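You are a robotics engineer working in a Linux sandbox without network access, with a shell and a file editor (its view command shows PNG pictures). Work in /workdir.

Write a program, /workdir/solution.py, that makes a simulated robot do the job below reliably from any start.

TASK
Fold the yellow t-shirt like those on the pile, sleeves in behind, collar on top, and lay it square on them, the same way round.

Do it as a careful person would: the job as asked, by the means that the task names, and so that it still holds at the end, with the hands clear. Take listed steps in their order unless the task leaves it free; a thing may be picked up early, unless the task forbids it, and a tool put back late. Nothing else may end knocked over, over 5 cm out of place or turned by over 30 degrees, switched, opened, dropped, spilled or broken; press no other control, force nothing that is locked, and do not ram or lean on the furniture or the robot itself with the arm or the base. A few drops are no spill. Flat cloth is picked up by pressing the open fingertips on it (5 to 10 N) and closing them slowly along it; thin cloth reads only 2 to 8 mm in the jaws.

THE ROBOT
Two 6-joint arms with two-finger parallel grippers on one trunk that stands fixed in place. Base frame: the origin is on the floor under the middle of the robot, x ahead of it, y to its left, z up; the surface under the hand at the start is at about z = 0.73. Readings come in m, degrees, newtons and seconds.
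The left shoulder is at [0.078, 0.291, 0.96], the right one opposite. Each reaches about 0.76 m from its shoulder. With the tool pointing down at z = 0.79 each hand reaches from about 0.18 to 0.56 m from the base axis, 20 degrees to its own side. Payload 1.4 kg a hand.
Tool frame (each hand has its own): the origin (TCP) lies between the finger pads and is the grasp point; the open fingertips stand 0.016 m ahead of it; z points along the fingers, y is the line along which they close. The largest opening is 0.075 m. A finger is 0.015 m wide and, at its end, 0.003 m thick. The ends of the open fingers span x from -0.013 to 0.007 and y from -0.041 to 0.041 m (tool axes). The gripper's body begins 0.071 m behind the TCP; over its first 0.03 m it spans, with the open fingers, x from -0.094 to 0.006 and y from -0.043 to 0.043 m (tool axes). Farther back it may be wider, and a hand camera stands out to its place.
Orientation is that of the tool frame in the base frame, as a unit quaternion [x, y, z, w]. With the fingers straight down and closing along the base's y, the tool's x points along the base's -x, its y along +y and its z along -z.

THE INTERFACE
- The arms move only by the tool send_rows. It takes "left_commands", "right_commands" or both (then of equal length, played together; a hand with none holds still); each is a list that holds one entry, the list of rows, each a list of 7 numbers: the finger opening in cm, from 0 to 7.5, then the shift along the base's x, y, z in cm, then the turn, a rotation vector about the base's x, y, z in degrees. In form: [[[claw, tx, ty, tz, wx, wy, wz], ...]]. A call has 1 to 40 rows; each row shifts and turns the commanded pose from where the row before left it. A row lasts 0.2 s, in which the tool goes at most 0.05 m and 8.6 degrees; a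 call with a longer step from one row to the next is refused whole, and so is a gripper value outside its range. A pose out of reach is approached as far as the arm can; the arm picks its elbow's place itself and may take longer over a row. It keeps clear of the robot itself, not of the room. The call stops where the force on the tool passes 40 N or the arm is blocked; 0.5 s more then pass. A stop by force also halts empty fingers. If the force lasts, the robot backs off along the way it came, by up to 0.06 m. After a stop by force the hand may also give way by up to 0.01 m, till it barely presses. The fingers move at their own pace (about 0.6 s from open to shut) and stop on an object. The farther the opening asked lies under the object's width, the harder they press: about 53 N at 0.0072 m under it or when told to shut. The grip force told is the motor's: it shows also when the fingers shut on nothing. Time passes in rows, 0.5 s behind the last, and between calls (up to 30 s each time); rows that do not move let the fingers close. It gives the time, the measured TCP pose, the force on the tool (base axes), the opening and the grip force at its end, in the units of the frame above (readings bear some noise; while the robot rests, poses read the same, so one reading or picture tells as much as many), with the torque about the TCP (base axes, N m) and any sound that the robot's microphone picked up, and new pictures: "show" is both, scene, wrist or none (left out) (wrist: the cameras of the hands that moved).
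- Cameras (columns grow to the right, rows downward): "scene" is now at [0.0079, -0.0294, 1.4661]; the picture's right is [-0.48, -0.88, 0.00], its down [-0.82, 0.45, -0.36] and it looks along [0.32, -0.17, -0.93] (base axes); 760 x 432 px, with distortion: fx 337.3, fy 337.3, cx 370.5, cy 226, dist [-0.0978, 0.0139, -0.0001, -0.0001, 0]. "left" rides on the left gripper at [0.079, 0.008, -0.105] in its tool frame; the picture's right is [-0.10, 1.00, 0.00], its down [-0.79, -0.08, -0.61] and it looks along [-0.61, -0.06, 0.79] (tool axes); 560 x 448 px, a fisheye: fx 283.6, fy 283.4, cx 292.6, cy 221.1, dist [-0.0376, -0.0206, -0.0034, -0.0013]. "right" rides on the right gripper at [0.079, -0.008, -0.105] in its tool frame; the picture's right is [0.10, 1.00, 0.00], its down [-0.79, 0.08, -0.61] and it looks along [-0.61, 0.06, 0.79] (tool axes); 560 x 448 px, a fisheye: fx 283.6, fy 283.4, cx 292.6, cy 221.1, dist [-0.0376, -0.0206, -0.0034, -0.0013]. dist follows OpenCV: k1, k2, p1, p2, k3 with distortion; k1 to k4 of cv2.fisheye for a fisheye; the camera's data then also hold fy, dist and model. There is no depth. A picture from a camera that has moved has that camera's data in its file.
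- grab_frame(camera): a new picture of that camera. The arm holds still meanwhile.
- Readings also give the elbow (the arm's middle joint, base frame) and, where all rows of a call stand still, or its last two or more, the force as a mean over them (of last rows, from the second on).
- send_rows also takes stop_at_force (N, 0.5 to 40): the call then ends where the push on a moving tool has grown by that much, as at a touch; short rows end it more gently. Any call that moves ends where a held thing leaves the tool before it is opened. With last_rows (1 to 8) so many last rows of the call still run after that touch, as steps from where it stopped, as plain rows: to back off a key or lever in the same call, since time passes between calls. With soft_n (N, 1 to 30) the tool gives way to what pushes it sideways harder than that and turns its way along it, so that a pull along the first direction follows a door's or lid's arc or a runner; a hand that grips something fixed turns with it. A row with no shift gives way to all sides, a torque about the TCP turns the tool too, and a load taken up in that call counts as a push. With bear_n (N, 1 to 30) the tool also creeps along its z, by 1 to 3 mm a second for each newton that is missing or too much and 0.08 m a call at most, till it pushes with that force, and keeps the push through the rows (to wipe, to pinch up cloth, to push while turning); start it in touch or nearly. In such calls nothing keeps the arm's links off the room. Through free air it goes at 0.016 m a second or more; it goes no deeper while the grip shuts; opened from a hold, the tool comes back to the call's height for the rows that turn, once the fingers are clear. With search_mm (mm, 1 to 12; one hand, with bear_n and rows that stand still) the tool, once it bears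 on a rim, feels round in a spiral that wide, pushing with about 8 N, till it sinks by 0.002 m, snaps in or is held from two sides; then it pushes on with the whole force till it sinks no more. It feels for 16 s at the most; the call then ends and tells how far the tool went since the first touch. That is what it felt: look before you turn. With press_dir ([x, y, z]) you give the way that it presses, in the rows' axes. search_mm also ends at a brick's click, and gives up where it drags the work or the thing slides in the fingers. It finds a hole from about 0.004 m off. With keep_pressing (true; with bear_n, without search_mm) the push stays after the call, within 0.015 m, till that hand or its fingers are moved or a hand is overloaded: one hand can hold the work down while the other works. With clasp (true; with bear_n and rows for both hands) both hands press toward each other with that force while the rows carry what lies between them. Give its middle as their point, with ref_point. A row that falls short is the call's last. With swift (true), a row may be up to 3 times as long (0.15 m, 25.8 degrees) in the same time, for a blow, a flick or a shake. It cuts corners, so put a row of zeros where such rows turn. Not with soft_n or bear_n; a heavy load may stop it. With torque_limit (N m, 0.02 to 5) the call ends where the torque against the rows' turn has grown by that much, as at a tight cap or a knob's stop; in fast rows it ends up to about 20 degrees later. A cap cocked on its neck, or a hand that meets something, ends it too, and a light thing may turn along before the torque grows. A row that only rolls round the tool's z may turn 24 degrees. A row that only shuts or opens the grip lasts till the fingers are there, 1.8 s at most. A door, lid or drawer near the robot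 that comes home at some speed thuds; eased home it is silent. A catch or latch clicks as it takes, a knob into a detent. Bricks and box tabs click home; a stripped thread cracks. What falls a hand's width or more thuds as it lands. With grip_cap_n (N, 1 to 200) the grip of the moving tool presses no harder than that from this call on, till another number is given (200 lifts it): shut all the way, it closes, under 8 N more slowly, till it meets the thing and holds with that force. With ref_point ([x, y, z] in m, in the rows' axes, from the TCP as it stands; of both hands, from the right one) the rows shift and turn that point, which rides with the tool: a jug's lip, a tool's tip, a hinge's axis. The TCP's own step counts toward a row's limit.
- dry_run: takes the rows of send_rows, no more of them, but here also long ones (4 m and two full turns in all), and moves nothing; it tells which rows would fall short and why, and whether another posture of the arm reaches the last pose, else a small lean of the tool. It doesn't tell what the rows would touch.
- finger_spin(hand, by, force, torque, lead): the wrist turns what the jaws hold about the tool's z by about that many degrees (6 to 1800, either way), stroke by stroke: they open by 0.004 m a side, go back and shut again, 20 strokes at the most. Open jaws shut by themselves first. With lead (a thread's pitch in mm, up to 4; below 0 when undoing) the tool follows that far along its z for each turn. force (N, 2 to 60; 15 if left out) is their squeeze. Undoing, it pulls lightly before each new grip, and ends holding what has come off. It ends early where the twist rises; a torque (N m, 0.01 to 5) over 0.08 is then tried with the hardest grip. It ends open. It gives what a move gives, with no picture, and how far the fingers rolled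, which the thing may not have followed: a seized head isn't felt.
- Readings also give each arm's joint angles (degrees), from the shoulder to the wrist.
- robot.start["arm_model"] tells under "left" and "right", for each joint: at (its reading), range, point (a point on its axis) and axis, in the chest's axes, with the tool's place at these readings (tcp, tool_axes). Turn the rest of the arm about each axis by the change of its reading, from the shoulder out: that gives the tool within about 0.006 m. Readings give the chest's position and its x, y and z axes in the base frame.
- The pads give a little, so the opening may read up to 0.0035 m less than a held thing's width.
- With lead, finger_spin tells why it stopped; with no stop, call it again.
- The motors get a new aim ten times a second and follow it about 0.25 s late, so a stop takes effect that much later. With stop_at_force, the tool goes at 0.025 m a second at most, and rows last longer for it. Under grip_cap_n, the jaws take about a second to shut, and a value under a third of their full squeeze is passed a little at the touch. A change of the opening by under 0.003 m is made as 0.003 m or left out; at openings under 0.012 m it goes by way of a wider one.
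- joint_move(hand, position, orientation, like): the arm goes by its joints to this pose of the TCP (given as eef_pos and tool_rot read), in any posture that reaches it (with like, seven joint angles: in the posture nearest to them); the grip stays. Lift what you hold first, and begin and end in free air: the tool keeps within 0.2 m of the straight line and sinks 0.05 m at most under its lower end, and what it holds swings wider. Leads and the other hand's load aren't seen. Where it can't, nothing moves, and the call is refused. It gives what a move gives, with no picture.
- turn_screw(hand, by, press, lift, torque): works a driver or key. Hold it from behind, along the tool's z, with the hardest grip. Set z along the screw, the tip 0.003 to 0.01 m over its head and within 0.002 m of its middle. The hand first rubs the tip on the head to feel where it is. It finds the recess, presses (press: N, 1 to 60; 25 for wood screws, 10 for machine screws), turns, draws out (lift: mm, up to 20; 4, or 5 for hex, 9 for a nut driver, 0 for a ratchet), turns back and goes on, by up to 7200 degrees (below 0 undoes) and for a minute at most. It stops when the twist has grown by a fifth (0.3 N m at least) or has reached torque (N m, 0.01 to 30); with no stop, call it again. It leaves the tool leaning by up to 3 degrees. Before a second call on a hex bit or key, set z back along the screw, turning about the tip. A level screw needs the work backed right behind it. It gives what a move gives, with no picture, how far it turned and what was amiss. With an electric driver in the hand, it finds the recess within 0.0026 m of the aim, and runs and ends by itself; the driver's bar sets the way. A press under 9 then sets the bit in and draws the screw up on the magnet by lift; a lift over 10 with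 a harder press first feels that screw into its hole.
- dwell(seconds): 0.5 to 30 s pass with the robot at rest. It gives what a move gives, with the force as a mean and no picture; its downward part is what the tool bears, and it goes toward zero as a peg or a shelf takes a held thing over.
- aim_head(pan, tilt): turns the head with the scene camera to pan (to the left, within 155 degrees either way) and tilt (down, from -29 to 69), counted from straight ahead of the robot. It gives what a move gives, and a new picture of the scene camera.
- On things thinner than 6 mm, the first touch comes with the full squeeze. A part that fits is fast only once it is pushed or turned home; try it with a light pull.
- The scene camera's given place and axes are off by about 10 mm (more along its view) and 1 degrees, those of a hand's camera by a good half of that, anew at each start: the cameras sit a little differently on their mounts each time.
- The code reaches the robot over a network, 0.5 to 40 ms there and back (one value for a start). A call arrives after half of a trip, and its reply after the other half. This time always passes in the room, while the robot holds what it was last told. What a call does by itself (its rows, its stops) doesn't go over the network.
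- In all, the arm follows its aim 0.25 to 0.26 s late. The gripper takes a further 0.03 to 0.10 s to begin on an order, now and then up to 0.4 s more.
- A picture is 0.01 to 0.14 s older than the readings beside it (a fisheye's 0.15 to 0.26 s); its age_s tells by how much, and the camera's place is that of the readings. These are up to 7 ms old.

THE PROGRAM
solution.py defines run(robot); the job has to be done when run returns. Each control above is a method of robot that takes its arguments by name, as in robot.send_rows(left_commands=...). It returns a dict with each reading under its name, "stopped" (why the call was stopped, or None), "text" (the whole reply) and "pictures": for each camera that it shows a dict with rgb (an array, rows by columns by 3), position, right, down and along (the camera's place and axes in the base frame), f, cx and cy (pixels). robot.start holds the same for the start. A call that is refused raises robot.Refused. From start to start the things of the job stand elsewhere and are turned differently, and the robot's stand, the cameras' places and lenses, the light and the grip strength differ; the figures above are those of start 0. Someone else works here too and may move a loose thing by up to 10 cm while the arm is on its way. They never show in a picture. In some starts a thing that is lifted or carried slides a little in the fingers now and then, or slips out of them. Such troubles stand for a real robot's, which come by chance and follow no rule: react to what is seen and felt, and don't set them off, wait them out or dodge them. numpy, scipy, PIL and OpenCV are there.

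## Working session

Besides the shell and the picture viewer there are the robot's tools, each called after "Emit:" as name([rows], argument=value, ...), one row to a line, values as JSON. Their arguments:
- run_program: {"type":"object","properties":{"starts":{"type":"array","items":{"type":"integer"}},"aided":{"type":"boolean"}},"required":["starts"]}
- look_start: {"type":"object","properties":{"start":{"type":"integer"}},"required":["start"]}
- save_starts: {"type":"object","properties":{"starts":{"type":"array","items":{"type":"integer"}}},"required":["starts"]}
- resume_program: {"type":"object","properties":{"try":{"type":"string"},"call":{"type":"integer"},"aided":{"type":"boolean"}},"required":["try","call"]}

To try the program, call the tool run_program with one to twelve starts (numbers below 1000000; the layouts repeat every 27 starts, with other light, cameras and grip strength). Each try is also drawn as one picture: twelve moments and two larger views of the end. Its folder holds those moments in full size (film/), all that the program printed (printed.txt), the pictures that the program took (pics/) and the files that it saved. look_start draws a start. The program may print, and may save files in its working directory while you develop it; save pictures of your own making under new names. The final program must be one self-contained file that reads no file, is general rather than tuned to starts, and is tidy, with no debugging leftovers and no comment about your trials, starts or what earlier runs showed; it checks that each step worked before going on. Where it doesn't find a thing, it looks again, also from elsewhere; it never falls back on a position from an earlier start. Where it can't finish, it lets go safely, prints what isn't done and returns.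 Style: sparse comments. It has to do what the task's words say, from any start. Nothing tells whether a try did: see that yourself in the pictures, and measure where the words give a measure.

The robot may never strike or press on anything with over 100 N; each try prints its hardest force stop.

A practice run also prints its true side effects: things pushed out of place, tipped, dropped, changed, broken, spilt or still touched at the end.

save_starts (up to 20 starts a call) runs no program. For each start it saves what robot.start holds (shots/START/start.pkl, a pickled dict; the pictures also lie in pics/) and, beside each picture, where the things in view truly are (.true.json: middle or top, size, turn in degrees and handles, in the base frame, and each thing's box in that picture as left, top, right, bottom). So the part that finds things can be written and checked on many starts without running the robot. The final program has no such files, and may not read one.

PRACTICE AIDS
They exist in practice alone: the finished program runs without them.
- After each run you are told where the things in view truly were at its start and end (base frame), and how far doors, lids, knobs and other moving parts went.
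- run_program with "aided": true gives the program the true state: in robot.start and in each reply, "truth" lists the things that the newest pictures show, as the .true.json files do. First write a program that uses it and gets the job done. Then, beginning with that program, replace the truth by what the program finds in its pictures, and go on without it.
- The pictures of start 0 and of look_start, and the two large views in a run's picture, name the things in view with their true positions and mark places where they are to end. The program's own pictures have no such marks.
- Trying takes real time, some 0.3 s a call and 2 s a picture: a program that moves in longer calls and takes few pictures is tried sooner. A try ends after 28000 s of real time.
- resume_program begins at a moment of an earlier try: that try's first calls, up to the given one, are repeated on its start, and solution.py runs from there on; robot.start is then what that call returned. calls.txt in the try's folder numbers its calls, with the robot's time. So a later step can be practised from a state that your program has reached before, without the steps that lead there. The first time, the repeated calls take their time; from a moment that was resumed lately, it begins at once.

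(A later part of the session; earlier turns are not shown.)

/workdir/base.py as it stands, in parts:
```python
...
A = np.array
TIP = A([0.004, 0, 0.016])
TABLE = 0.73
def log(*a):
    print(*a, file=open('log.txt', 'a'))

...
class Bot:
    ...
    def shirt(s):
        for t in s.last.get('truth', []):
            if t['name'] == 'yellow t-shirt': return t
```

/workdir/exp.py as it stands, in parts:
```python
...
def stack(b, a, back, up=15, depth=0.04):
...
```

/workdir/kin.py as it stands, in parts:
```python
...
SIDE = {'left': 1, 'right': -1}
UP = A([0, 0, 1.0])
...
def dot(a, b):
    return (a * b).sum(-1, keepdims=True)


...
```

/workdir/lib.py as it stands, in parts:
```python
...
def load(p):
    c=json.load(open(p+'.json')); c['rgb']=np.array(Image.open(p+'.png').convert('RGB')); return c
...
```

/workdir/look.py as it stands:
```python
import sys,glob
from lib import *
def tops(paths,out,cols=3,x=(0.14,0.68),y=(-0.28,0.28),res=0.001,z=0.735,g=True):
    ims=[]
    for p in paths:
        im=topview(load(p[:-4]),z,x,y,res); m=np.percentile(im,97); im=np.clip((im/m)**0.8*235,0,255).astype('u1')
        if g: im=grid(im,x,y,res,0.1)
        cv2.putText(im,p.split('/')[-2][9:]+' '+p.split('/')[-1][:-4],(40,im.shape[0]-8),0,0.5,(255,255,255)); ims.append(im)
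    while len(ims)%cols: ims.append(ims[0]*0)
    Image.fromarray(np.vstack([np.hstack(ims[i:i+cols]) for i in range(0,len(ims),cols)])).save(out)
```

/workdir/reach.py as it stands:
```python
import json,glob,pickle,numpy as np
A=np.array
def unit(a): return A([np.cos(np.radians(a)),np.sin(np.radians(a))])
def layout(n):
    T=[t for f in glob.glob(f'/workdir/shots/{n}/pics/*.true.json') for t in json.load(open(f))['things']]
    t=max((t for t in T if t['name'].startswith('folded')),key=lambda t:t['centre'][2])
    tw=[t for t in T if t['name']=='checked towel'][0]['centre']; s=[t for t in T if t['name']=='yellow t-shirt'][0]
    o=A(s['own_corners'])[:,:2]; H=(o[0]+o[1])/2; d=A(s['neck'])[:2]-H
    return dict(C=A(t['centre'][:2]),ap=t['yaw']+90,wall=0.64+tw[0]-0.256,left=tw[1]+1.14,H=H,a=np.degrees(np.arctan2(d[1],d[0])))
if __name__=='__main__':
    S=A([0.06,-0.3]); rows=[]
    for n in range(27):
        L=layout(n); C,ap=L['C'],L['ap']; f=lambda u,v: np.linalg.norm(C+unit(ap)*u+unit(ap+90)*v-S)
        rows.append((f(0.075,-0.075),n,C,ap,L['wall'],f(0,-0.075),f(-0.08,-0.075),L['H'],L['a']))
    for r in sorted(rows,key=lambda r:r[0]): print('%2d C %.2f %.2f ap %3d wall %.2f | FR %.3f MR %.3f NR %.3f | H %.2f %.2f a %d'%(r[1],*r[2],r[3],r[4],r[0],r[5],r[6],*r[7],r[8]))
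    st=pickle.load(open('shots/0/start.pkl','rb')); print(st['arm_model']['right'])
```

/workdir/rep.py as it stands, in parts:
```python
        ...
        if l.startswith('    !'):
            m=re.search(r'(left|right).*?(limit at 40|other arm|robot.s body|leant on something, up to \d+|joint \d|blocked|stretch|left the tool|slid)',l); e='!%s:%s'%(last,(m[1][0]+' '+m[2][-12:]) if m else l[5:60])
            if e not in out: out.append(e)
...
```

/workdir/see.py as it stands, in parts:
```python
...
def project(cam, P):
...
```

View /workdir/v/a.png

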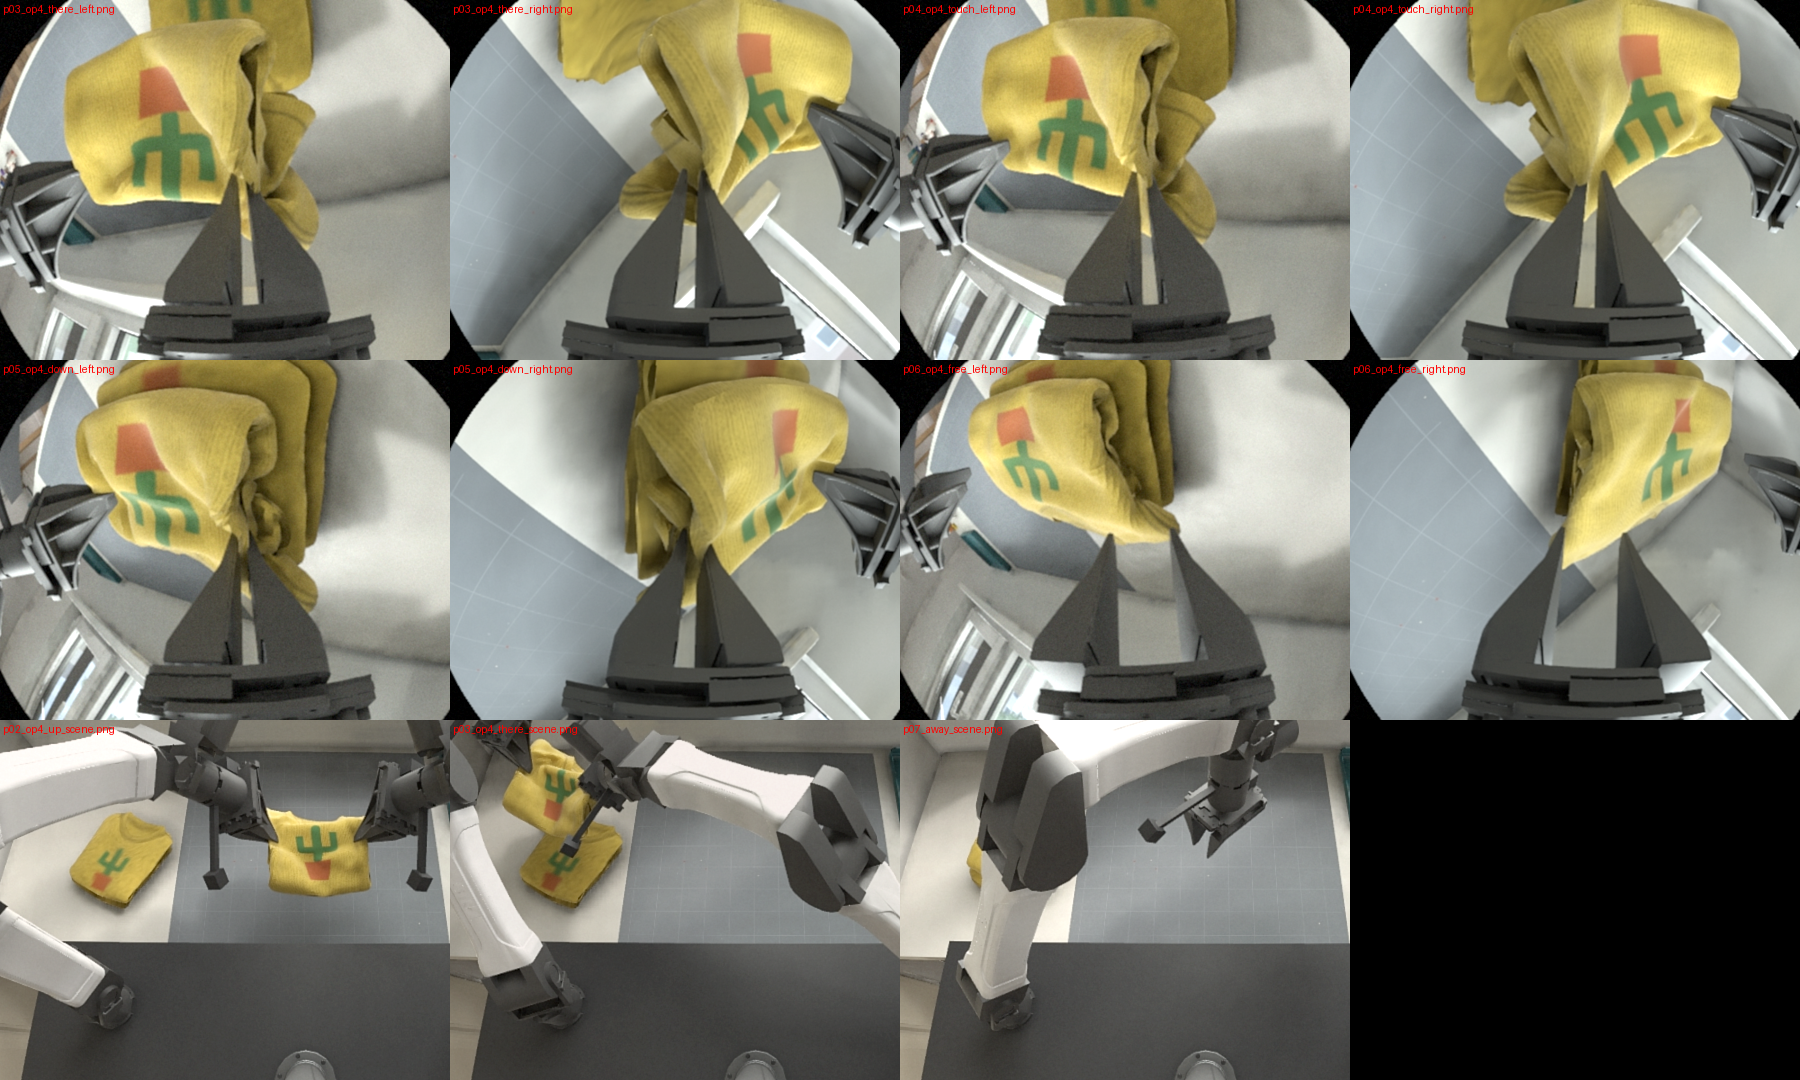

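```bash
cd /workdir; for s in 19 3 8 21 10 20 18; do echo "== $s"; awk '/op3a/{exit} {print}' runs/022_start$s/log.txt | grep -v "^    \[\[" | grep -B1 -E "^    !|posture|^plan" | grep -v '^--' | cut -c1-190; done
```

```text
== 19
off [0.00896076 0.00763543]
plan [(312, 1, 0.024, 2, 'left', 'left'), (463, -1, -0.006, 2, 'right', 'left')]
op1n over  r73 t14.2 | l 0.543 0.116 0.730 (-1 33 1) e[ -8   8 -14] Fz -0 g 3.2/11 | r 0.242 0.035 0.773 (-7 -15 0) e[  4 -55  23] Fz -0 g 39.8/0
    ! the right forearm leant on something, up to 16 N
    ! stopped in row 5 (right hand): the arm was blocked; the commanded pose is now the measured one
op1n shut  r91 t15.7 | r 0.240 0.043 0.762 (-7 -15 0) e[  6 -35  53] Fz -1 g 39.8/0
    ! the right forearm leant on something, up to 11 N
    ! stopped in row 3 (right hand): the arm was blocked; the commanded pose is now the measured one
op1 down   r159 t21.8 | l 0.560 0.121 0.750 (2 36 -2) e[ 4 -2  8] Fz 1 g 3.2/11 | r 0.238 0.105 0.751 (1 -13 3) e[-1  0  9] Fz 1 g 0.0/43
    ! the left forearm leant on something, up to 7 N
op2n over  r228 t35.9 | l 0.569 -0.039 0.742 (-6 37 0) e[ 2 12 -2] Fz -0 g 3.7/12 | r 0.260 -0.067 0.755 (0 -3 0) e[-2 -9  5] Fz 0 g 38.9/0
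    ! the right forearm leant on something, up to 5 N
op2 down   r331 t45.9 | l 0.571 -0.054 0.747 (-1 40 -6) e[2 5 5] Fz 1 g 3.7/13 | r 0.263 -0.063 0.750 (0 -4 13) e[2 4 8] Fz 1 g 3.7/14
    ! the left forearm leant on something, up to 7 N
== 3
off [ 0.01037415 -0.00826438]
plan [(327, 1, 0.0, 0, 'left', 'right'), (570, -1, -0.076, 1, 'right', 'left')]
op2n over  r278 t36.3 | l 0.241 -0.062 0.753 (5 -14 0) e[1 3 3] Fz 1 g 38.9/0 | r 0.549 -0.084 0.734 (2 35 0) e[ -5  -3 -10] Fz -2 g 3.3/10
    ! the left forearm leant on something, up to 10 N
== 8
off [ 0.01007298 -0.00827253]
plan [(379, -1, -0.0, 0, 'right', 'left'), (392, 1, 0.041, 1, 'left', 'left')]
op1 down   r355 t43.6 | l 0.242 -0.046 0.774 (0 -5 0) e[-1 41 32] Fz -1 g 40.0/0 | r 0.556 -0.039 0.793 (1 41 1) e[ 2 53 51] Fz -0 g 3.1/10
    ! stopped in row 22 (right hand): the force on the tool passed its limit at 40 N (the readings are from after the stop); the commanded pose is now the measured one
op2n over  r418 t57.2 | l 0.557 0.120 0.742 (13 39 0) e[-4  5 -2] Fz -1 g 3.5/7 | r 0.260 0.064 0.754 (14 -5 0) e[ 0 -1  4] Fz 0 g 39.0/0
    ! the right forearm leant on something, up to 12 N
== 21
off [-0.00634693  0.01432664]
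plan [(471, 1, -0.025, 0, 'right', 'right'), (1677, -1, -0.131, -11, 'right', 'right')]
op2n over  r268 t37.5 | l 0.251 -0.099 0.754 (9 -9 0) e[2 3 4] Fz 1 g 39.1/0 | r 0.555 -0.104 0.741 (3 36 0) e[ 0 -4 -3] Fz -1 g 2.2/50
    ! the left forearm leant on something, up to 4 N
== 10
off [0.01568553 0.00574878]
plan [(408, -1, -0.035, -1, 'right', 'right'), (445, 1, 0.0, 0, 'left', 'right')]
op1f over  r22 t8.2 | l 0.239 0.014 0.807 (9 -15 0) e[1 7 2] Fz -1 g 40.3/0 | r 0.545 -0.223 0.806 (2 38 0) e[  -9 -108   56] Fz -0 g 40.3/0
    ! stopped in row 12 (right hand): the force on the tool passed its limit at 40 N (the readings are from after the stop); the commanded pose is now the measured one
op1 park   r304 t35.8 | l 0.241 -0.120 0.751 (-1 -13 -4) e[ -39 -420 -209] Fz -0 g 30.1/0 | r 0.565 -0.019 0.849 (13 49 7) e[ 285  281 -111] Fz 4 g 19.6/0
    ! stopped in row 3 (right hand): the force on the tool passed its limit at 42 N (the readings are from after the stop); the commanded pose is now the measured one
op2f over  r319 t38.8 | l 0.239 0.141 0.803 (14 -16 0) e[ 1 -3 -2] Fz 0 g 40.3/0 | r 0.567 -0.022 0.837 (2 48 -3) e[ 13 -94  87] Fz 2 g 37.1/0
    ! stopped in row 11 (right hand): the force on the tool passed its limit at 46 N (the readings are from after the stop); the commanded pose is now the measured one
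op2f shut  r322 t40.6 | r 0.556 -0.011 0.829 (1 44 -5) e[ 26 -64 148] Fz 2 g 39.9/0
    ! stopped in row 4 (right hand): the force on the tool passed its limit at 40 N (the readings are from after the stop); the commanded pose is now the measured one
op2n over  r325 t41.7 | l 0.238 0.130 0.794 (14 -16 0) e[ 0 96 44] Fz -1 g 40.3/0 | r 0.555 0.017 0.799 (0 44 -5) e[  0 -55  55] Fz -2 g 0.0/41
    ! left hand out of reach, approached as far as the arm can: row 3 (row 3: the arm would meet the other arm; short by 0.008 m and 0.0 degrees)
    ! right hand out of reach, approached as far as the arm can: row 3 (row 3: the arm would meet the other arm; short by 0.021 m and 0.0 degrees)
    ! stopped in row 3 (left hand): the arm was blocked (arm near the other arm); the commanded pose is now the measured one
op2n shut  r328 t43.4 | l 0.237 0.056 0.749 (14 -15 0) e[ 2 14 30] Fz 1 g 40.3/0
    ! left hand out of reach, approached as far as the arm can: row 3 (row 3: the arm would meet the other arm; short by 0.019 m and 0.0 degrees)
op2 down   r335 t49.3 | l 0.239 -0.012 0.787 (6 0 0) e[  3 -54  45] Fz -0 g 0.0/40 | r 0.564 -0.000 0.843 (0 45 -3) e[  8 -80 101] Fz 2 g 0.0/0
    ! stopped in row 21 (right hand): the force on the tool passed its limit at 40 N (the readings are from after the stop); the commanded pose is now the measured one
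== 20
off [ 0.001863   -0.01092196]
plan [(299, -1, -0.063, -4, 'right', 'right'), (379, 1, 0.0, 0, 'right', 'right')]
op1 park   r190 t26.4 | l 0.244 -0.133 0.781 (-2 -10 -3) e[ -36 -433 -179] Fz -2 g 30.3/0 | r 0.556 -0.105 0.830 (11 44 2) e[ 276  195 -130] Fz 4 g 29.9/0
    ! stopped in row 7 (right hand): the force on the tool passed its limit at 43 N (the readings are from after the stop); the commanded pose is now the measured one
op2f over  r196 t29.2 | l 0.236 0.113 0.797 (5 -16 0) e[-2 -4 -8] Fz 0 g 40.5/0 | r 0.551 -0.104 0.829 (-5 40 -3) e[  -4 -111   79] Fz 3 g 40.1/0
    ! stopped in row 10 (right hand): the force on the tool passed its limit at 48 N (the readings are from after the stop); the commanded pose is now the measured one
op2f shut  r198 t30.7 | r 0.550 -0.091 0.816 (-2 40 -1) e[ 21 -82 130] Fz -1 g 39.8/0
    ! stopped in row 2 (right hand): the force on the tool passed its limit at 40 N (the readings are from after the stop); the commanded pose is now the measured one
op2n over  r203 t32.2 | l 0.237 0.081 0.782 (5 -15 0) e[-1 74 32] Fz 1 g 40.5/0 | r 0.559 0.004 0.751 (-2 40 0) e[ 4 -3  7] Fz 1 g 0.0/42
    ! left hand out of reach, approached as far as the arm can: row 5 (row 5: the arm would meet the other arm; short by 0.025 m and 0.0 degrees)
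op2n shut  r205 t33.5 | l 0.237 0.080 0.781 (5 -15 0) e[ 2 65 64] Fz 1 g 40.5/0
    ! left hand out of reach, approached as far as the arm can: row 1 (row 1: the arm would meet the other arm; short by 0.027 m and 0.0 degrees)
op2 down   r214 t35.9 | l 0.237 0.079 0.781 (5 -15 0) e[ 1 64 39] Fz 1 g 0.0/38 | r 0.555 0.005 0.745 (0 39 0) e[ -2 -10   3] Fz 0 g 0.0/41
    ! left hand out of reach, approached as far as the arm can: row 1 (row 1: the arm would meet the other arm; short by 0.03 m and 3.0 degrees)
== 18
off [0.01434406 0.01189448]
plan [(38, 1, 0.007, 1, 'left', 'right'), (43, -1, -0.023, 1, 'right', 'left')]
op2 down   r354 t46.9 | l 0.281 0.010 0.812 (-1 -4 -3) e[ 3 75 70] Fz -0 g 3.0/59 | r 0.610 -0.001 0.825 (-3 40 6) e[ 4 82 83] Fz -1 g 3.4/9
    ! stopped in row 19 (right hand): the force on the tool passed its limit at 40 N (the readings are from after the stop); the commanded pose is now the measured one
```

```bash
cd /workdir; cat runs/*/log.txt | grep '^    !' | sed -E 's/[0-9.]+/N/g; s/left|right/H/g' | cut -c1-110 | sort | uniq -c | sort -rn | head -30; ls runs | wc -l; cat runs/022_start14/printed.txt | head; head -5 runs/022_start14/calls.txt; ls runs/022_start14/pics | head -8
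```

```text
    226     ! H hand out of reach, approached as far as the arm can: row N (row N: the arm would meet the other arm; s
    129     ! the H forearm leant on something, up to N N
    115     ! hardest press of base, trunk or arm so far: N N
     53     ! stopped in row N (H hand): the force on the tool passed its limit at N N (the readings are from after th
     32     ! stopped in row N (H hand): the arm was blocked (arm near the other arm); the commanded pose is now the m
     30     ! stopped in row N (H hand): the arm was blocked (forearm on something outside); the commanded pose is now
     22     ! stopped in row N (H hand): the arm was blocked; the commanded pose is now the measured one
     22     ! H hand out of reach, approached as far as the arm can: row N (row N: the arm would meet the robot's body
     22     ! H hand out of reach, approached as far as the arm can: row N (row N: joint N at its end (N is at the sho
      8     ! the H wrist leant on something, up to N N
      4     ! stopped in row N (H hand): the arm was blocked (hand on the other arm); the commanded pose is now the me
      3     ! H hand out of reach, approached as far as the arm can: row N (row N: the arm is stretched; short by N m 
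      1     ! stopped in row N (H hand): the arm was blocked (hand on something outside); the commanded pose is now th
      1     ! stopped in row N (H hand): the arm was blocked (arm near the robot's body); the commanded pose is now th
      1     ! H hand out of reach, approached as far as the arm can: row N (row N: the arm can't take that pose from t
113
1 1.2 s aim_head
2 3.2 s send_rows
3 10.7 s send_rows
4 13.8 s send_rows
5 15.3 s send_rows
000_left.json
000_left.png
000_right.json
000_right.png
000_scene.json
000_scene.png
001_scene.json
001_scene.png
```

```bash
cd /workdir; python3 - <<'E'
from look import *
S=[10,3,19,8,16,7,20,5,9,18,14,21]
tops([f'runs/022_start{s}/p01_start_scene.png' for s in S],'v/a.png',4,x=(0.14,0.8),y=(-0.35,0.72),res=0.0023,z=0.73,g=False)
E
```

```text
(no output)
```

View /workdir/v/a.png

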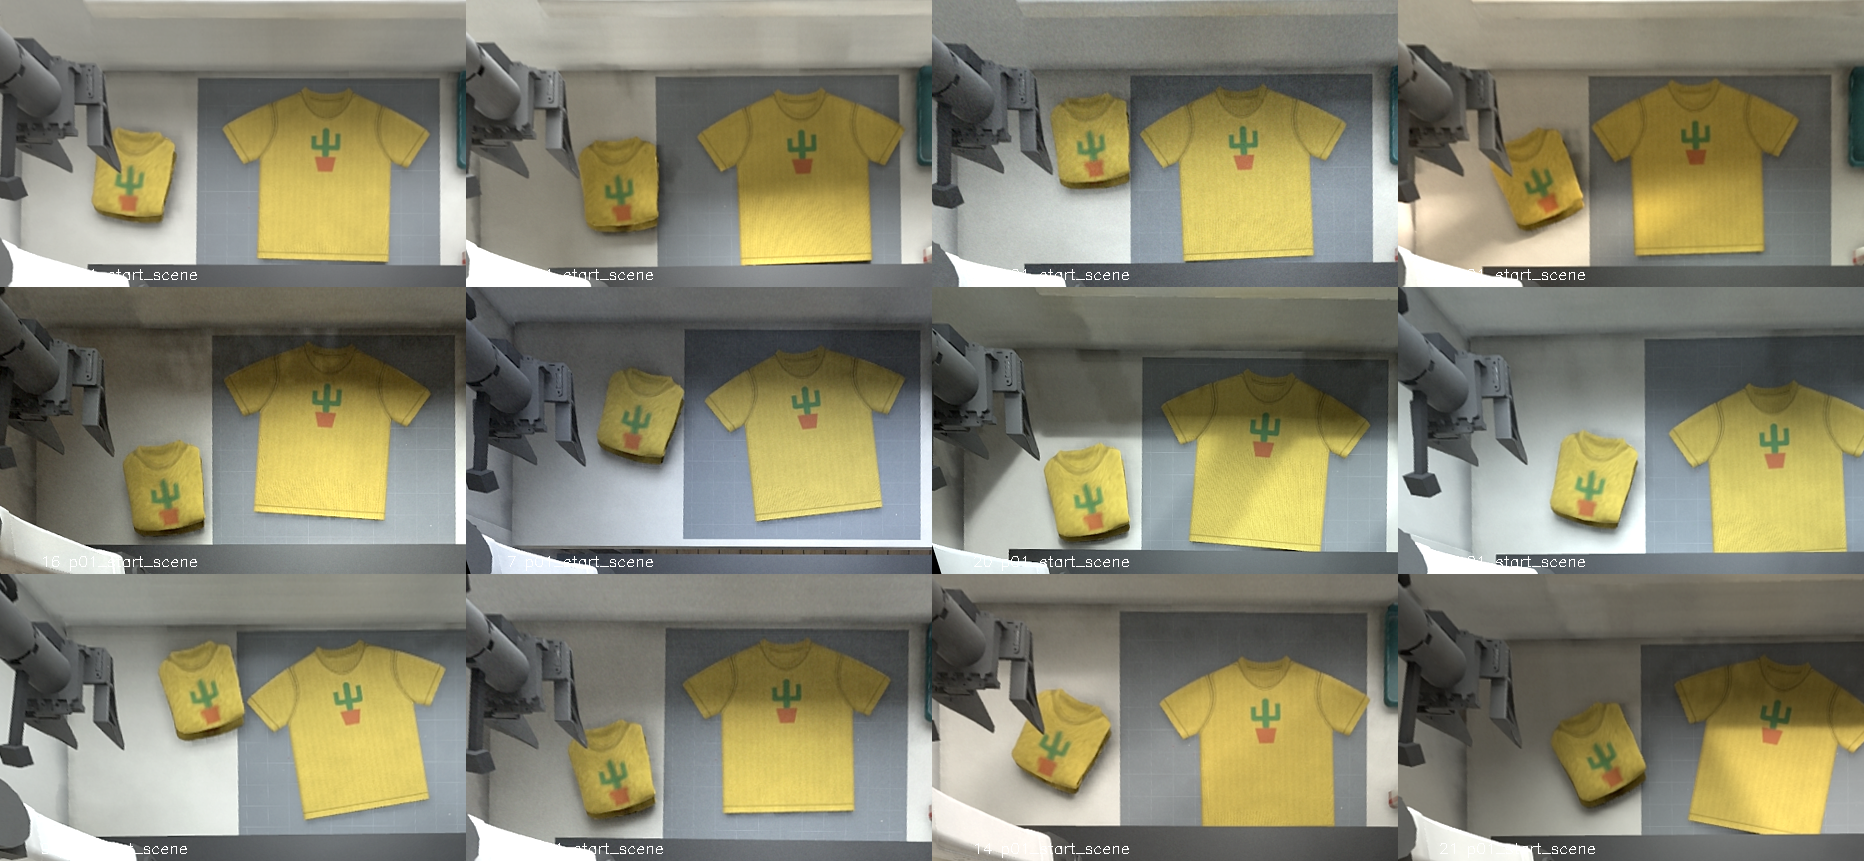

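```bash
cd /workdir; python3 - <<'E'
import glob,re
from PIL import Image, ImageDraw
ims=[]
for s in (16,7,9):
    L=open(f'runs/022_start{s}/log.txt').read(); m=re.search(r"plan \[\(\d+, (-?1), [-\d.]+, -?\d+, '(\w+)', '(\w+)'",L); f1,f2=m[2],m[3]; o=lambda h:'left' if h=='right' else 'right'
    for pat in (f'op1f_over_{f1}',f'op1n_over_{o(f1)}',f'op2f_over_{f2}',f'op2n_over_{o(f2)}'):
        p=glob.glob(f'runs/022_start{s}/p*{pat}.png')[0]; im=Image.open(p).convert('RGB').resize((450,360)); ImageDraw.Draw(im).text((3,3),p[5:],fill='red'); ims.append(im)
W=Image.new('RGB',(1800,1080))
for i,im in enumerate(ims): W.paste(im,(i%4*450,i//4*360))
W.save('v/a.png')
E
cat runs/022_start16/p02_op1f_over_left.json; python3 -c "
import pickle;s=pickle.load(open('/workdir/shots/3/start.pkl','rb'));print(s.keys());print({k:v for k,v in s['pictures']['left'].items() if k!='rgb'})"
```

```text
{"position": [0.2233, 0.0163, 0.9392], "right": [0.1665, 0.9859, -0.0166], "down": [0.8514, -0.1353, 0.5068], "along": [0.4974, -0.0985, -0.862], "f": 283.6, "cx": 292.6, "cy": 221.1, "fy": 283.4, "dist": [-0.0376, -0.0206, -0.0034, -0.0013], "model": "fisheye", "age_s": 0.189}dict_keys(['stopped', 'text', 'time', 'left_eef_pos', 'left_tool_rot', 'left_wrist_force', 'left_wrist_torque', 'left_finger_gap', 'left_finger_force', 'left_joint angles', 'left_elbow', 'right_eef_pos', 'right_tool_rot', 'right_wrist_force', 'right_wrist_torque', 'right_finger_gap', 'right_finger_force', 'right_joint angles', 'right_elbow', 'chest position', 'chest axes', 'head pan, tilt', 'pictures', 'arm_model'])
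{'position': array([0.2157, 0.1669, 1.1216]), 'right': array([0.1007, 0.995 , 0.0028]), 'down': array([ 0.7829, -0.0809,  0.6169]), 'along': array([ 0.614 , -0.0599, -0.787 ]), 'f': 283.6, 'cx': 292.6, 'cy': 221.1, 'fy': 283.4, 'dist': array([-0.0376, -0.0206, -0.0034, -0.0013]), 'model': 'fisheye', 'age_s': 0.191}
```

View /workdir/v/a.png

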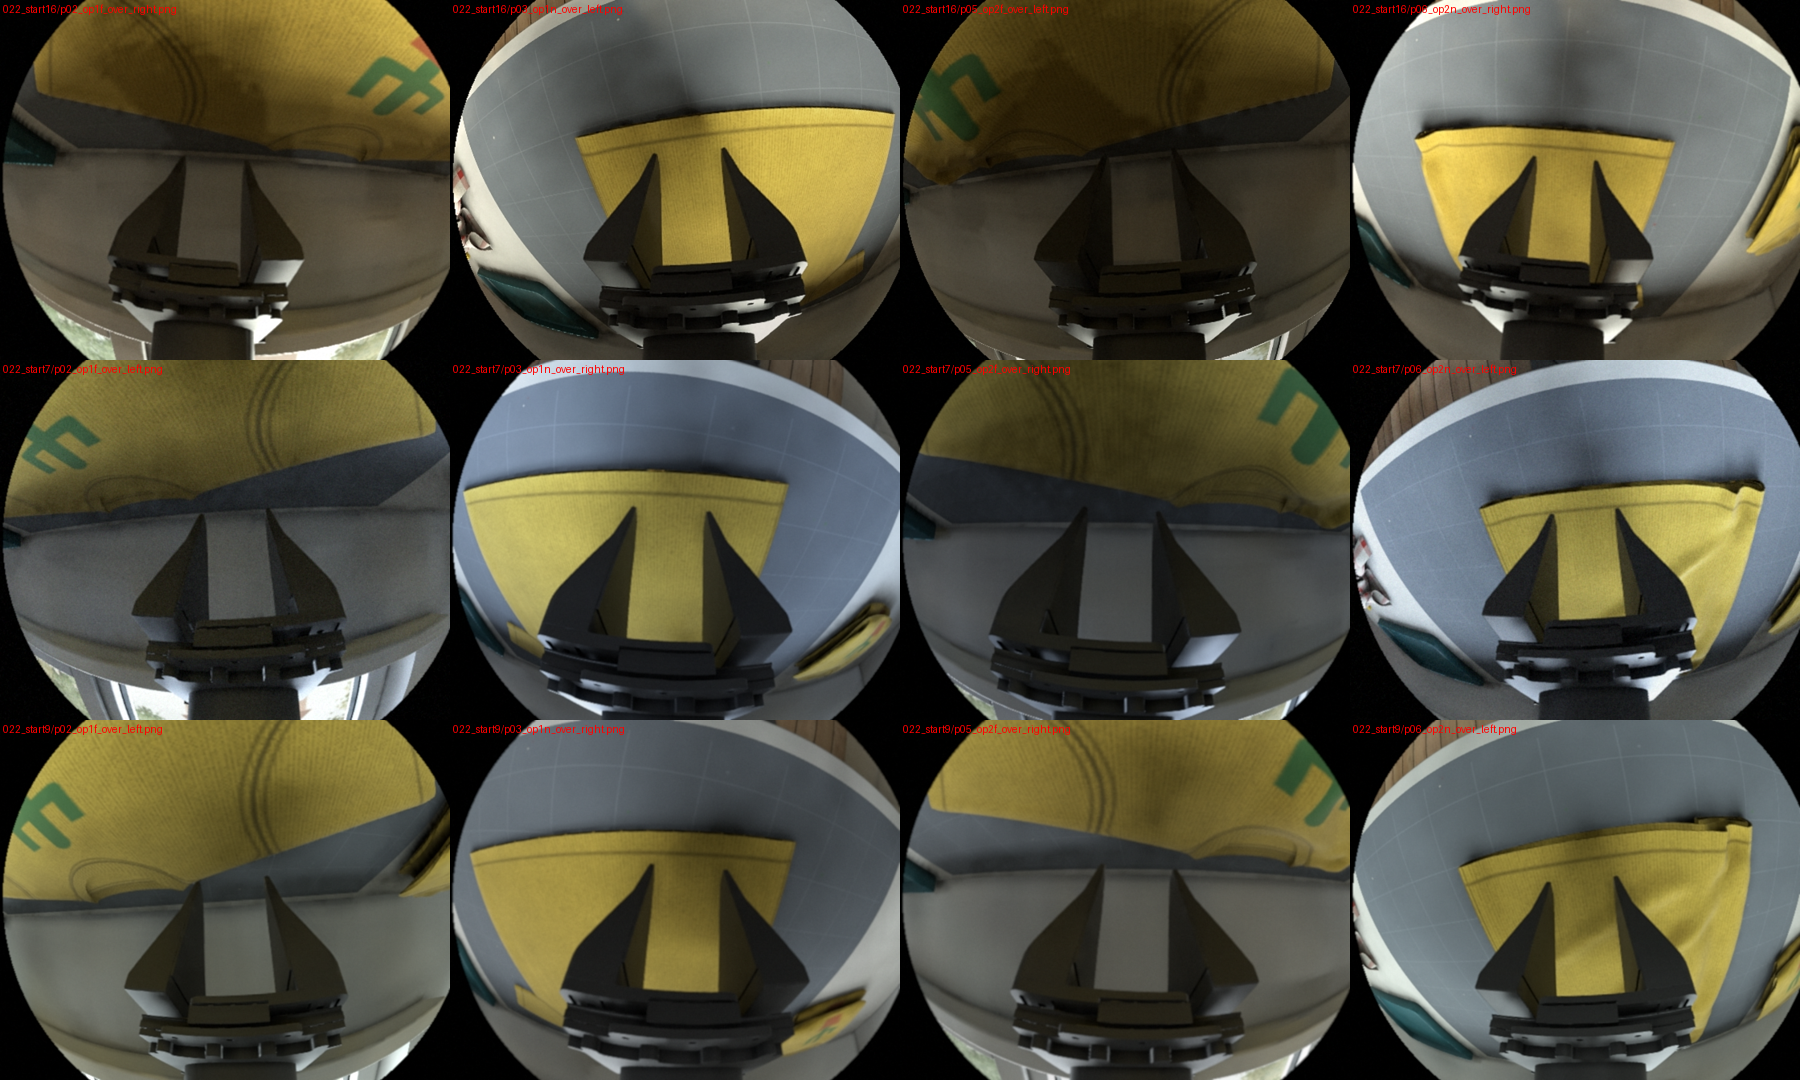

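```bash
cd /workdir; python3 - <<'E'
from look import *
import reach
ims=[]
for s in (19,16,7,20,5,9,21,3):
    L=reach.layout(s); c=load(f'runs/022_start{s}/p01_start_scene'); C,ap=L['C'],L['ap']
    u,v=np.meshgrid(np.arange(0.15,-0.15,-0.0007),np.arange(0.15,-0.15,-0.0007),indexing='ij')
    P=C+u[...,None]*reach.unit(ap)+v[...,None]*reach.unit(ap+90)
    a,b=project(c,np.dstack([P,np.full_like(u,0.769)])); im=cv2.remap(c['rgb'],a.astype('f4'),b.astype('f4'),cv2.INTER_CUBIC)
    im=np.clip((im/np.percentile(im,97))**0.8*235,0,255).astype('u1')
    f=lambda u,v:(int((0.15-v)/0.0007),int((0.15-u)/0.0007)); cv2.rectangle(im,f(0.0995,0.09),f(-0.0995,-0.09),(255,0,255)); cv2.putText(im,str(s),(5,20),0,0.6,(255,0,0)); ims.append(im)
Image.fromarray(np.vstack([np.hstack(ims[:4]),np.hstack(ims[4:])])).save('v/a.png')
E
```

```text
(no output)
```

View /workdir/v/a.png

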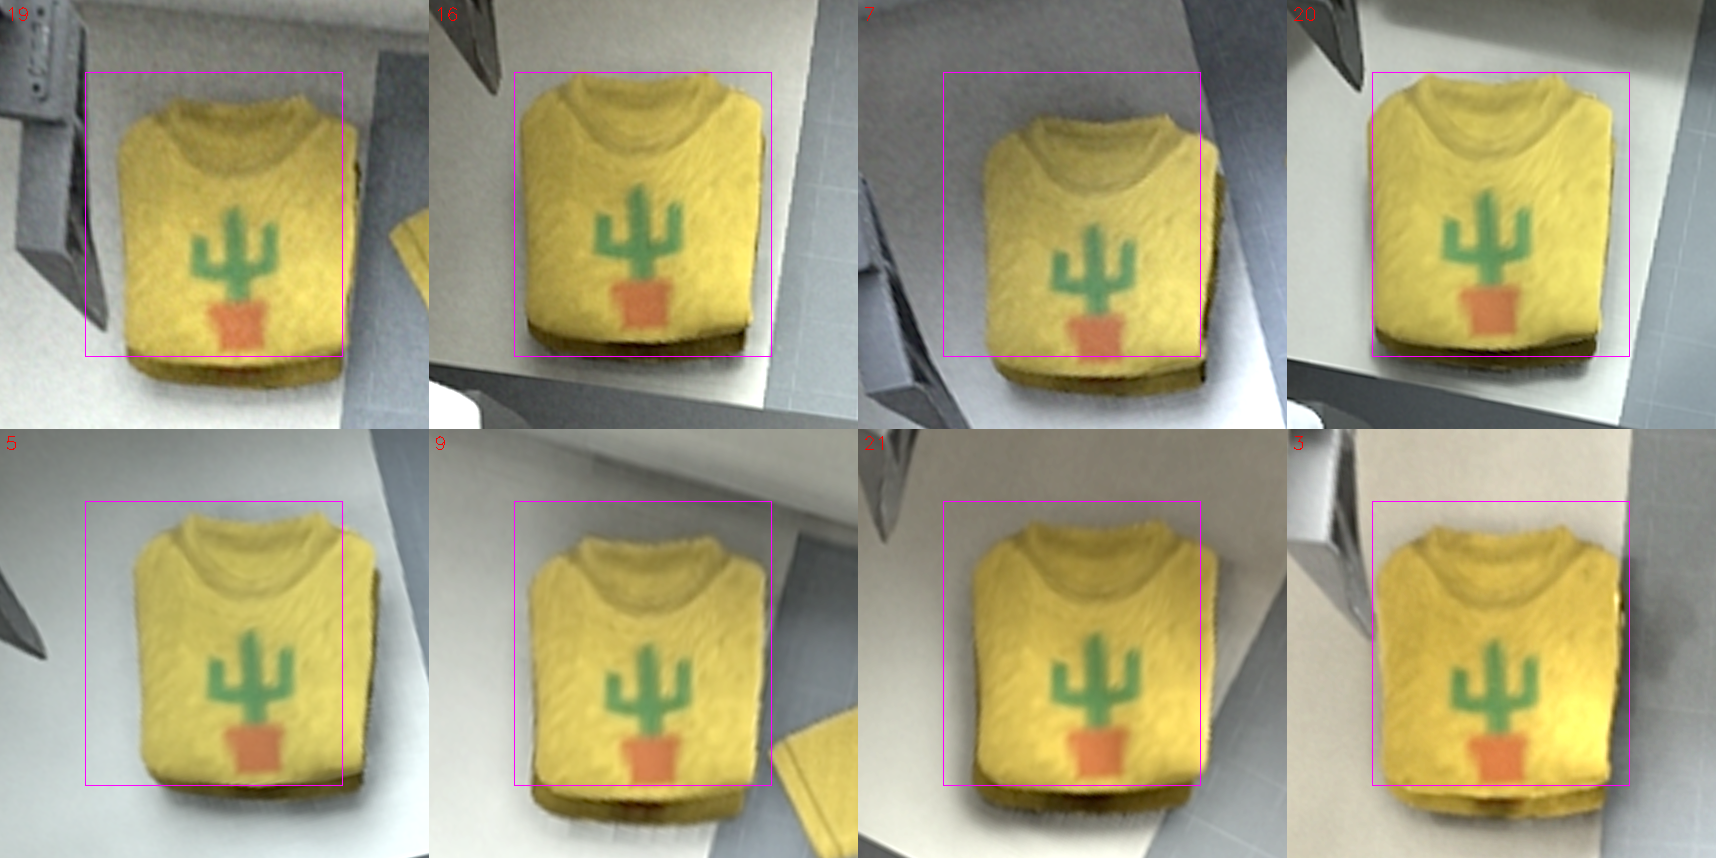

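```bash
cd /workdir; cp see.py see_022.py; cat > see.py <<'E'
RES = 0.002
ORIGIN = A([0.1, -0.56])
GRID = ORIGIN + RES * np.stack(np.mgrid[:360, :660], -1)
HALF = [(0, 0.1505), (0.232, 0.15), (0.215, 0.187), (0.297, 0.236), (0.36, 0.125), (0.383, 0.068), (0.397, 0.052), (0.387, 0.025)]
OUTLINE = A(HALF + [(u, -v) for u, v in HALF[::-1]])
LENGTH = 0.397
STAND_EDGE = 0.205


class Unfinished(Exception):
    pass


class Frame:
    """A place and heading on the table: u runs toward the collar, v to the left of that."""

    def __init__(self, origin, heading):
        self.origin, self.heading = A([*origin[:2], TABLE]), heading
        self.e, self.n = unit(heading), unit(heading + 90)

    def at(self, u, v=0.0, z=0.0):
        return self.origin + self.e * u + self.n * v + UP * z

    def local(self, P):
        return (P[..., :2] - self.origin[:2]) @ A([self.e[:2], self.n[:2]]).T

    def moved(self, u, v=0.0, angle=0.0):
        return Frame(self.at(u, v), self.heading + angle)


def heading_of(d):
    return np.degrees(np.arctan2(d[1], d[0]))


def axes_of(cam):
    return A([cam['right'], cam['down'], cam['along']])


def project(cam, P):
    x, y, z = np.moveaxis((P - cam['position']) @ axes_of(cam).T, -1, 0)
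    k = cam['dist']
    if cam['model'] == 'fisheye':
        r = np.hypot(x, y) + 1e-12
        t = np.arctan2(r, z)
        scale = t * np.polyval([*k[3::-1], 1], t * t) / r
    else:
        z = np.maximum(z, 0.05)
        scale = np.polyval([k[4], k[1], k[0], 1], np.minimum((x * x + y * y) / z ** 2, 3)) / z
    return np.stack([cam['f'] * x * scale + cam['cx'], cam['fy'] * y * scale + cam['cy']], -1)


def fisheye_rays(cam, pixels):
    p = (pixels - [cam['cx'], cam['cy']]) / [cam['f'], cam['fy']]
    r = t = np.sqrt(dot(p, p)) + 1e-9
    for _ in range(8):
        t = r / np.polyval([*cam['dist'][3::-1], 1], np.minimum(t * t, 1.3))
    return np.hstack([p / r * np.sin(t), np.cos(t)]) @ axes_of(cam)


def colours(rgb):
    """Masks of the cloth, and of the green and red parts of its print."""
    r, g, b = cv2.GaussianBlur(rgb, (0, 0), 0.7).astype('f4').transpose(2, 0, 1)
    top = np.maximum(r, g) + 12
    yellow = ((np.minimum(r, g) - b) / top > 0.3).astype('u1')
    inside = cv2.morphologyEx(yellow, cv2.MORPH_CLOSE, np.ones((45, 45), 'u1')) > 0
    green = inside & ((g - r) / top > 0.13) & ((g - b) / top > 0.14)
    red = inside & ((r - g) / top > 0.34) & ((r - b) / top > 0.45)
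    cloth = cv2.morphologyEx((yellow | green | red).astype('u1'), cv2.MORPH_CLOSE, np.ones((3, 3), 'u1'))
    return [cv2.morphologyEx(m.astype('u1'), cv2.MORPH_OPEN, np.ones((2, 2), 'u1')) if False else m.astype('u1') for m in (cloth, green, red)]


def pieces(mask, least):
    count, label, stats, _ = cv2.connectedComponentsWithStats(mask.astype('u1'))
    return [label == i for i in range(1, count) if stats[i, cv2.CC_STAT_AREA] * RES ** 2 > least]


def border(mask):
    """Places (row, column) half way between pixels of a mask and their neighbours outside it."""
    return np.vstack([np.argwhere(mask[1:] != mask[:-1]) + [0.5, 0], np.argwhere(mask[:, 1:] != mask[:, :-1]) + [0, 0.5]])


def distance_field(mask):
    outer, inner = (cv2.distanceTransform(m.astype('u1'), cv2.DIST_L2, 0) for m in (mask == 0, mask > 0))
    field = np.where(mask > 0, 0.5 - inner, np.minimum(outer, 200) - 0.5) * RES
    return lambda P: map_coordinates(field, ((P[..., :2] - ORIGIN) / RES).T, order=1, mode='nearest').T


def drawn(frame):
    corners = (A([frame.at(u, v)[:2] for u, v in OUTLINE]) - ORIGIN)[:, ::-1] / RES
    return cv2.fillPoly(np.zeros(GRID.shape[:2], 'u1'), [np.round(corners * 16).astype('i4')], 1, shift=4) > 0


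class View:
    """The scene picture as seen from straight above, true for things of the given height."""

    def __init__(self, cam, height):
        self.height = height
        pixels = project(cam, np.dstack([GRID, np.full(GRID.shape[:2], TABLE + height)])).astype('f4')
        self.rgb = cv2.remap(np.ascontiguousarray(cam['rgb']), pixels[..., 0], pixels[..., 1], cv2.INTER_CUBIC)
        self.cloth, self.green, self.red = (m > 0 for m in colours(self.rgb))

    def prints(self):
        """A frame for each print in view, at the middle of its green part."""
        pots = [GRID[m].mean(0) for m in pieces(self.red, 2e-4)]
        found = []
        for m in pieces(cv2.dilate(self.green.astype('u1'), np.ones((3, 3), 'u1')), 6e-4):
            plant = GRID[m & self.green].mean(0)
            found += [Frame(plant, heading_of(plant - pot)) for pot in pots if 0.025 < np.linalg.norm(plant - pot) < 0.07]
        return found

    def garment(self, mark):
        """The cloth that bears this print."""
        cell = tuple(np.round((mark.origin[:2] - ORIGIN) / RES).astype(int))
        for m in pieces(cv2.morphologyEx(self.cloth.astype('u1'), cv2.MORPH_OPEN, np.ones((3, 3), 'u1')), 0.01):
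            m = binary_fill_holes(m)
            if m[cell]:
                return m
        raise Unfinished('no cloth round the print')

    def wall(self, shirt):
        """The mat's far edge shows where the wall begins."""
        far = shirt.at(LENGTH)
        rows = self.rgb[:, abs(GRID[0, :, 1] - far[1]) < 0.17, 0]
        level = np.log(np.median(rows, 1) + 8.0)
        x, rise = GRID[2:-2, 0, 0], level[4:] - level[:-4]
        edges = x[(x > far[0] + 0.006) & (x < far[0] + 0.15) & (rise > 0.13)]
        return (edges[0] + 0.002 if len(edges) else far[0] + 0.006) + 0.015


def fit_shirt(view, mark, folded=0):
    """The frame of a shirt lying flat (origin at the hem), and the share of its outline that agrees."""
    model = Frame((0.3, 0), 0)
    field = distance_field(drawn(model))
    frame = mark.moved(-0.275)
    P = ORIGIN + RES * border(view.garment(mark))
    uv = frame.local(P)
    P = P[(P[:, 0] > STAND_EDGE) & (abs(uv[:, 1]) < 0.27) & (uv[:, 1] * folded < 0.055)]

    def misses(x):
        off = field(Frame(x[:2], x[2]).local(P) / x[3] + model.origin[:2])
        return np.r_[off, (x[3] - 1) * 0.2]

    x = [*frame.origin[:2], frame.heading, 1]
    for scale in (0.01, 0.003):
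        x = least_squares(misses, x, loss='cauchy', f_scale=scale, diff_step=None, x_scale=[0.01, 0.01, 2, 0.02]).x
    frame = Frame(x[:2], x[2]).moved((x[3] - 1) * 0.27)
    rim = frame.local(ORIGIN + RES * border(drawn(frame)))
    rim = A([frame.at(u, v) for u, v in rim[rim[:, 1] * folded < 0.055][::4]])
    near = abs(distance_field(view.cloth)(rim[rim[:, 0] > STAND_EDGE])) < 0.008
    return frame, near.mean(), x[3]


def fingertips(cam, tip, R, gap):
    """The lens's true place relative to the fingers, less its given one (tool axes)."""
    grey = cv2.GaussianBlur(cam['rgb'], (0, 0), 0.6).astype('f4').sum(2)
    ends = tip + R.apply([[0.003, s * (gap / 2 + 0.0015), 0] for s in (-1, 1)])
    seen = []
    for col, row in np.round(project(cam, ends)).astype(int):
        patch = grey[row - 40:row + 45, col - 40:col + 41]
        dark = patch < 0.5 * (np.percentile(patch[:12], 30) + np.percentile(patch[-15:], 10))
        label = cv2.connectedComponents(dark.astype('u1'))[1]
        finger = np.argwhere(label == np.bincount(label[-1], dark[-1]).argmax())
        top = finger[:, 0].min()
        seen.append([col - 40 + finger[finger[:, 0] < top + 3, 1].mean(), row - 40 + top])
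    across = np.eye(3) - np.einsum('ni,nj->nij', *[fisheye_rays(cam, A(seen))] * 2)
    lens = np.linalg.solve(across.sum(0), np.einsum('nij,nj->i', across, ends))
    return R.inv().apply(lens - cam['position']), seen


def locate(cam, tip, R, gap, lens, layers, prior):
    """Where the fingertips are on the map, less their reading, and the share of the edges that agree.

    Each layer is (index of a colour mask, distance field on the map, height, blur)."""
    masks = colours(cam['rgb'])
    cam = dict(cam, position=cam['position'] + R.apply(lens))
    ends = project(cam, tip + R.apply([[0.003, s * gap / 2, 0] for s in (-1, 1)]))
    middle, span = ends.mean(0), abs(ends[1, 0] - ends[0, 0]) / 2
    arm = cam['position'] - tip
    sets = []
    for index, field, height, blur in layers:
        pixels = border(masks[index])[::5, ::-1]
        d = pixels - middle
        free = (d[:, 1] < -12) | (abs(d[:, 0]) > span + 25 + 0.8 * d[:, 1])
        free &= (np.hypot(pixels[:, 0] - cam['cx'], pixels[:, 1] - cam['cy']) < 0.93 * cam['f']) & (d[:, 1] < 110)
        rays = fisheye_rays(cam, pixels[free])
        reach = (TABLE + height - cam['position'][2]) / np.minimum(rays[:, 2], -1e-3)
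        keep = (reach < 0.35) & (rays[:, 2] < -0.25)
        keep &= abs(field(cam['position'] + prior + rays * reach[:, None])) < 0.06
        sets.append((rays[keep], field, height, np.hypot(blur, 0.006 * reach / rays[:, 2])[keep]))
    count = sum(len(s[0]) for s in sets)
    if count < 25:
        return prior, 0.0

    def misses(x):
        spin = Rot.from_rotvec(x[3:])
        eye, out = tip + x[:3] + spin.apply(arm), []
        for rays, field, height, blur in sets:
            rays = rays @ spin.as_matrix().T
            out.append(field(eye + rays * (TABLE + height - eye[2]) / np.minimum(rays[:, 2:], -0.05)) / blur)
        return np.concatenate(out)

    spread = A([0.02, 0.02, 0.004, 0.06, 0.06, 0.06])
    x = start = np.r_[prior, 0, 0, 0]
    for wide in (8, 3, 1.2):
        def cost(x):
            m = misses(x)
            return np.r_[np.sign(m) * wide * np.sqrt(np.log1p((m / wide) ** 2) * 30 / count), (x - start) / spread]
        x = least_squares(cost, x, x_scale=spread, max_nfev=25, xtol=1e-4, ftol=1e-4).x
    locate.x, locate.count = x, count
    return x[:3] * [1, 1, 0], (abs(misses(x)) < 1.5).mean()
E
cat > head.py <<'E'
import cv2
import numpy as np
from scipy.ndimage import binary_fill_holes, map_coordinates
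from scipy.optimize import least_squares
from scipy.spatial.transform import Rotation as Rot

E
cat > t3.py <<'E'
exec(open('head.py').read()+open('base.py').read()+open('kin.py').read()+open('see.py').read())
import lib,reach,glob,re,pickle,time
def load(p):
    c=lib.load(p)
    return {k:(A(v) if isinstance(v,list) else v) for k,v in c.items()}
def tool(c,h):
    s=SIDE[h]; ax=A([[-0.10*s,1,0],[-0.79,-0.08*s,-0.61],[-0.61,-0.06*s,0.79]]); R=Rot.align_vectors(axes_of(c),ax)[0]
    return c['position']-R.apply([0.079,0.008*s,-0.105])+R.apply(TIP),R
if __name__=='__main__':
  for s in [10,3,19,8,16,7,20,5,9,18,14,21]:
    t0=time.time(); L=reach.layout(s); c=load(f'runs/022_start{s}/p01_start_scene'); v=View(c,0.002); M=v.prints()
    F=[fit_shirt(v,m) for m in M]; i=np.argmax([f[1] for f in F]); f,q,sc=F[i]; off=f.at(0.3)[:2]-(L['H']+reach.unit(L['a'])*0.3)
    vp=View(c,0.039); p=min((m for m in vp.prints() if np.linalg.norm(m.origin-M[i].origin)>0.1),key=lambda m:0,default=None)
    print(s,len(M),'q',[round(f[1],2) for f in F],'sc %.3f'%sc,'off',(off*1000).round(),'da %.1f'%(f.heading-L['a']),'mark',f.local(M[i].origin).round(3),'%.1f'%(M[i].heading-f.heading),'wall %.3f'%(v.wall(f)-off[0]-L['wall']),
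      'pile',p and (Frame(L['C'],L['ap']).local(p.origin-[*off,0]).round(3),round(p.heading-L['ap'],1)),'t %.1f'%(time.time()-t0))
E
python3 t3.py
```

```text
10 2 q [np.float64(0.0), np.float64(1.0)] sc 0.994 off [-5. -7.] da -0.3 mark [ 0.269 -0.   ] -0.7 wall -0.002 pile (array([-0.027, -0.002]), np.float64(2.5)) t 0.5
3 2 q [np.float64(0.07), np.float64(1.0)] sc 1.000 off [-1.  8.] da 0.6 mark [ 0.269 -0.001] -1.4 wall 0.000 pile (array([-0.034, -0.005]), np.float64(2.1)) t 0.5
19 2 q [np.float64(0.05), np.float64(1.0)] sc 0.993 off [ 1. -8.] da 0.2 mark [ 0.269 -0.001] -1.4 wall -0.002 pile (array([-0.032, -0.007]), np.float64(2.7)) t 0.7
8 2 q [np.float64(0.02), np.float64(1.0)] sc 1.001 off [-2.  8.] da 0.3 mark [ 0.268 -0.   ] -0.8 wall 0.001 pile (array([-0.035, -0.005]), np.float64(2.2)) t 0.7
16 2 q [np.float64(0.03), np.float64(1.0)] sc 0.998 off [13.  9.] da 0.1 mark [ 0.268 -0.001] -1.4 wall -0.000 pile (array([-0.03 , -0.004]), np.float64(3.0)) t 0.7
7 2 q [np.float64(0.05), np.float64(0.75)] sc 0.962 off [-20.   3.] da -0.2 mark [ 0.27  -0.001] -1.4 wall -0.005 pile (array([-0.021, -0.013]), np.float64(2.2)) t 0.6
20 2 q [np.float64(0.01), np.float64(1.0)] sc 1.012 off [6. 9.] da -0.6 mark [ 0.269 -0.001] -0.9 wall 0.003 pile (array([-0.027,  0.002]), np.float64(3.3)) t 0.5
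5 2 q [np.float64(0.0), np.float64(0.93)] sc 1.016 off [  4. -25.] da 0.3 mark [ 0.269 -0.001] -1.1 wall 0.004 pile (array([-0.036, -0.002]), np.float64(3.4)) t 0.7
9 2 q [np.float64(0.74), np.float64(0.09)] sc 0.966 off [-2. 10.] da 0.7 mark [ 0.269 -0.001] -0.6 wall -0.005 pile (array([-0.037, -0.014]), np.float64(2.4)) t 0.6
18 2 q [np.float64(0.01), np.float64(1.0)] sc 0.997 off [ -4. -11.] da -0.5 mark [ 0.269 -0.001] -1.8 wall -0.000 pile (array([-0.024, -0.002]), np.float64(1.8)) t 0.7
14 2 q [np.float64(0.0), np.float64(0.94)] sc 0.990 off [36.  4.] da -1.4 mark [0.262 0.002] -0.3 wall -0.003 pile (array([-0.041,  0.006]), np.float64(4.1)) t 0.5
21 2 q [np.float64(0.13), np.float64(0.99)] sc 1.014 off [ 12. -15.] da 0.5 mark [ 0.268 -0.001] -1.5 wall 0.003 pile (array([-0.034,  0.002]), np.float64(2.0)) t 0.5
```

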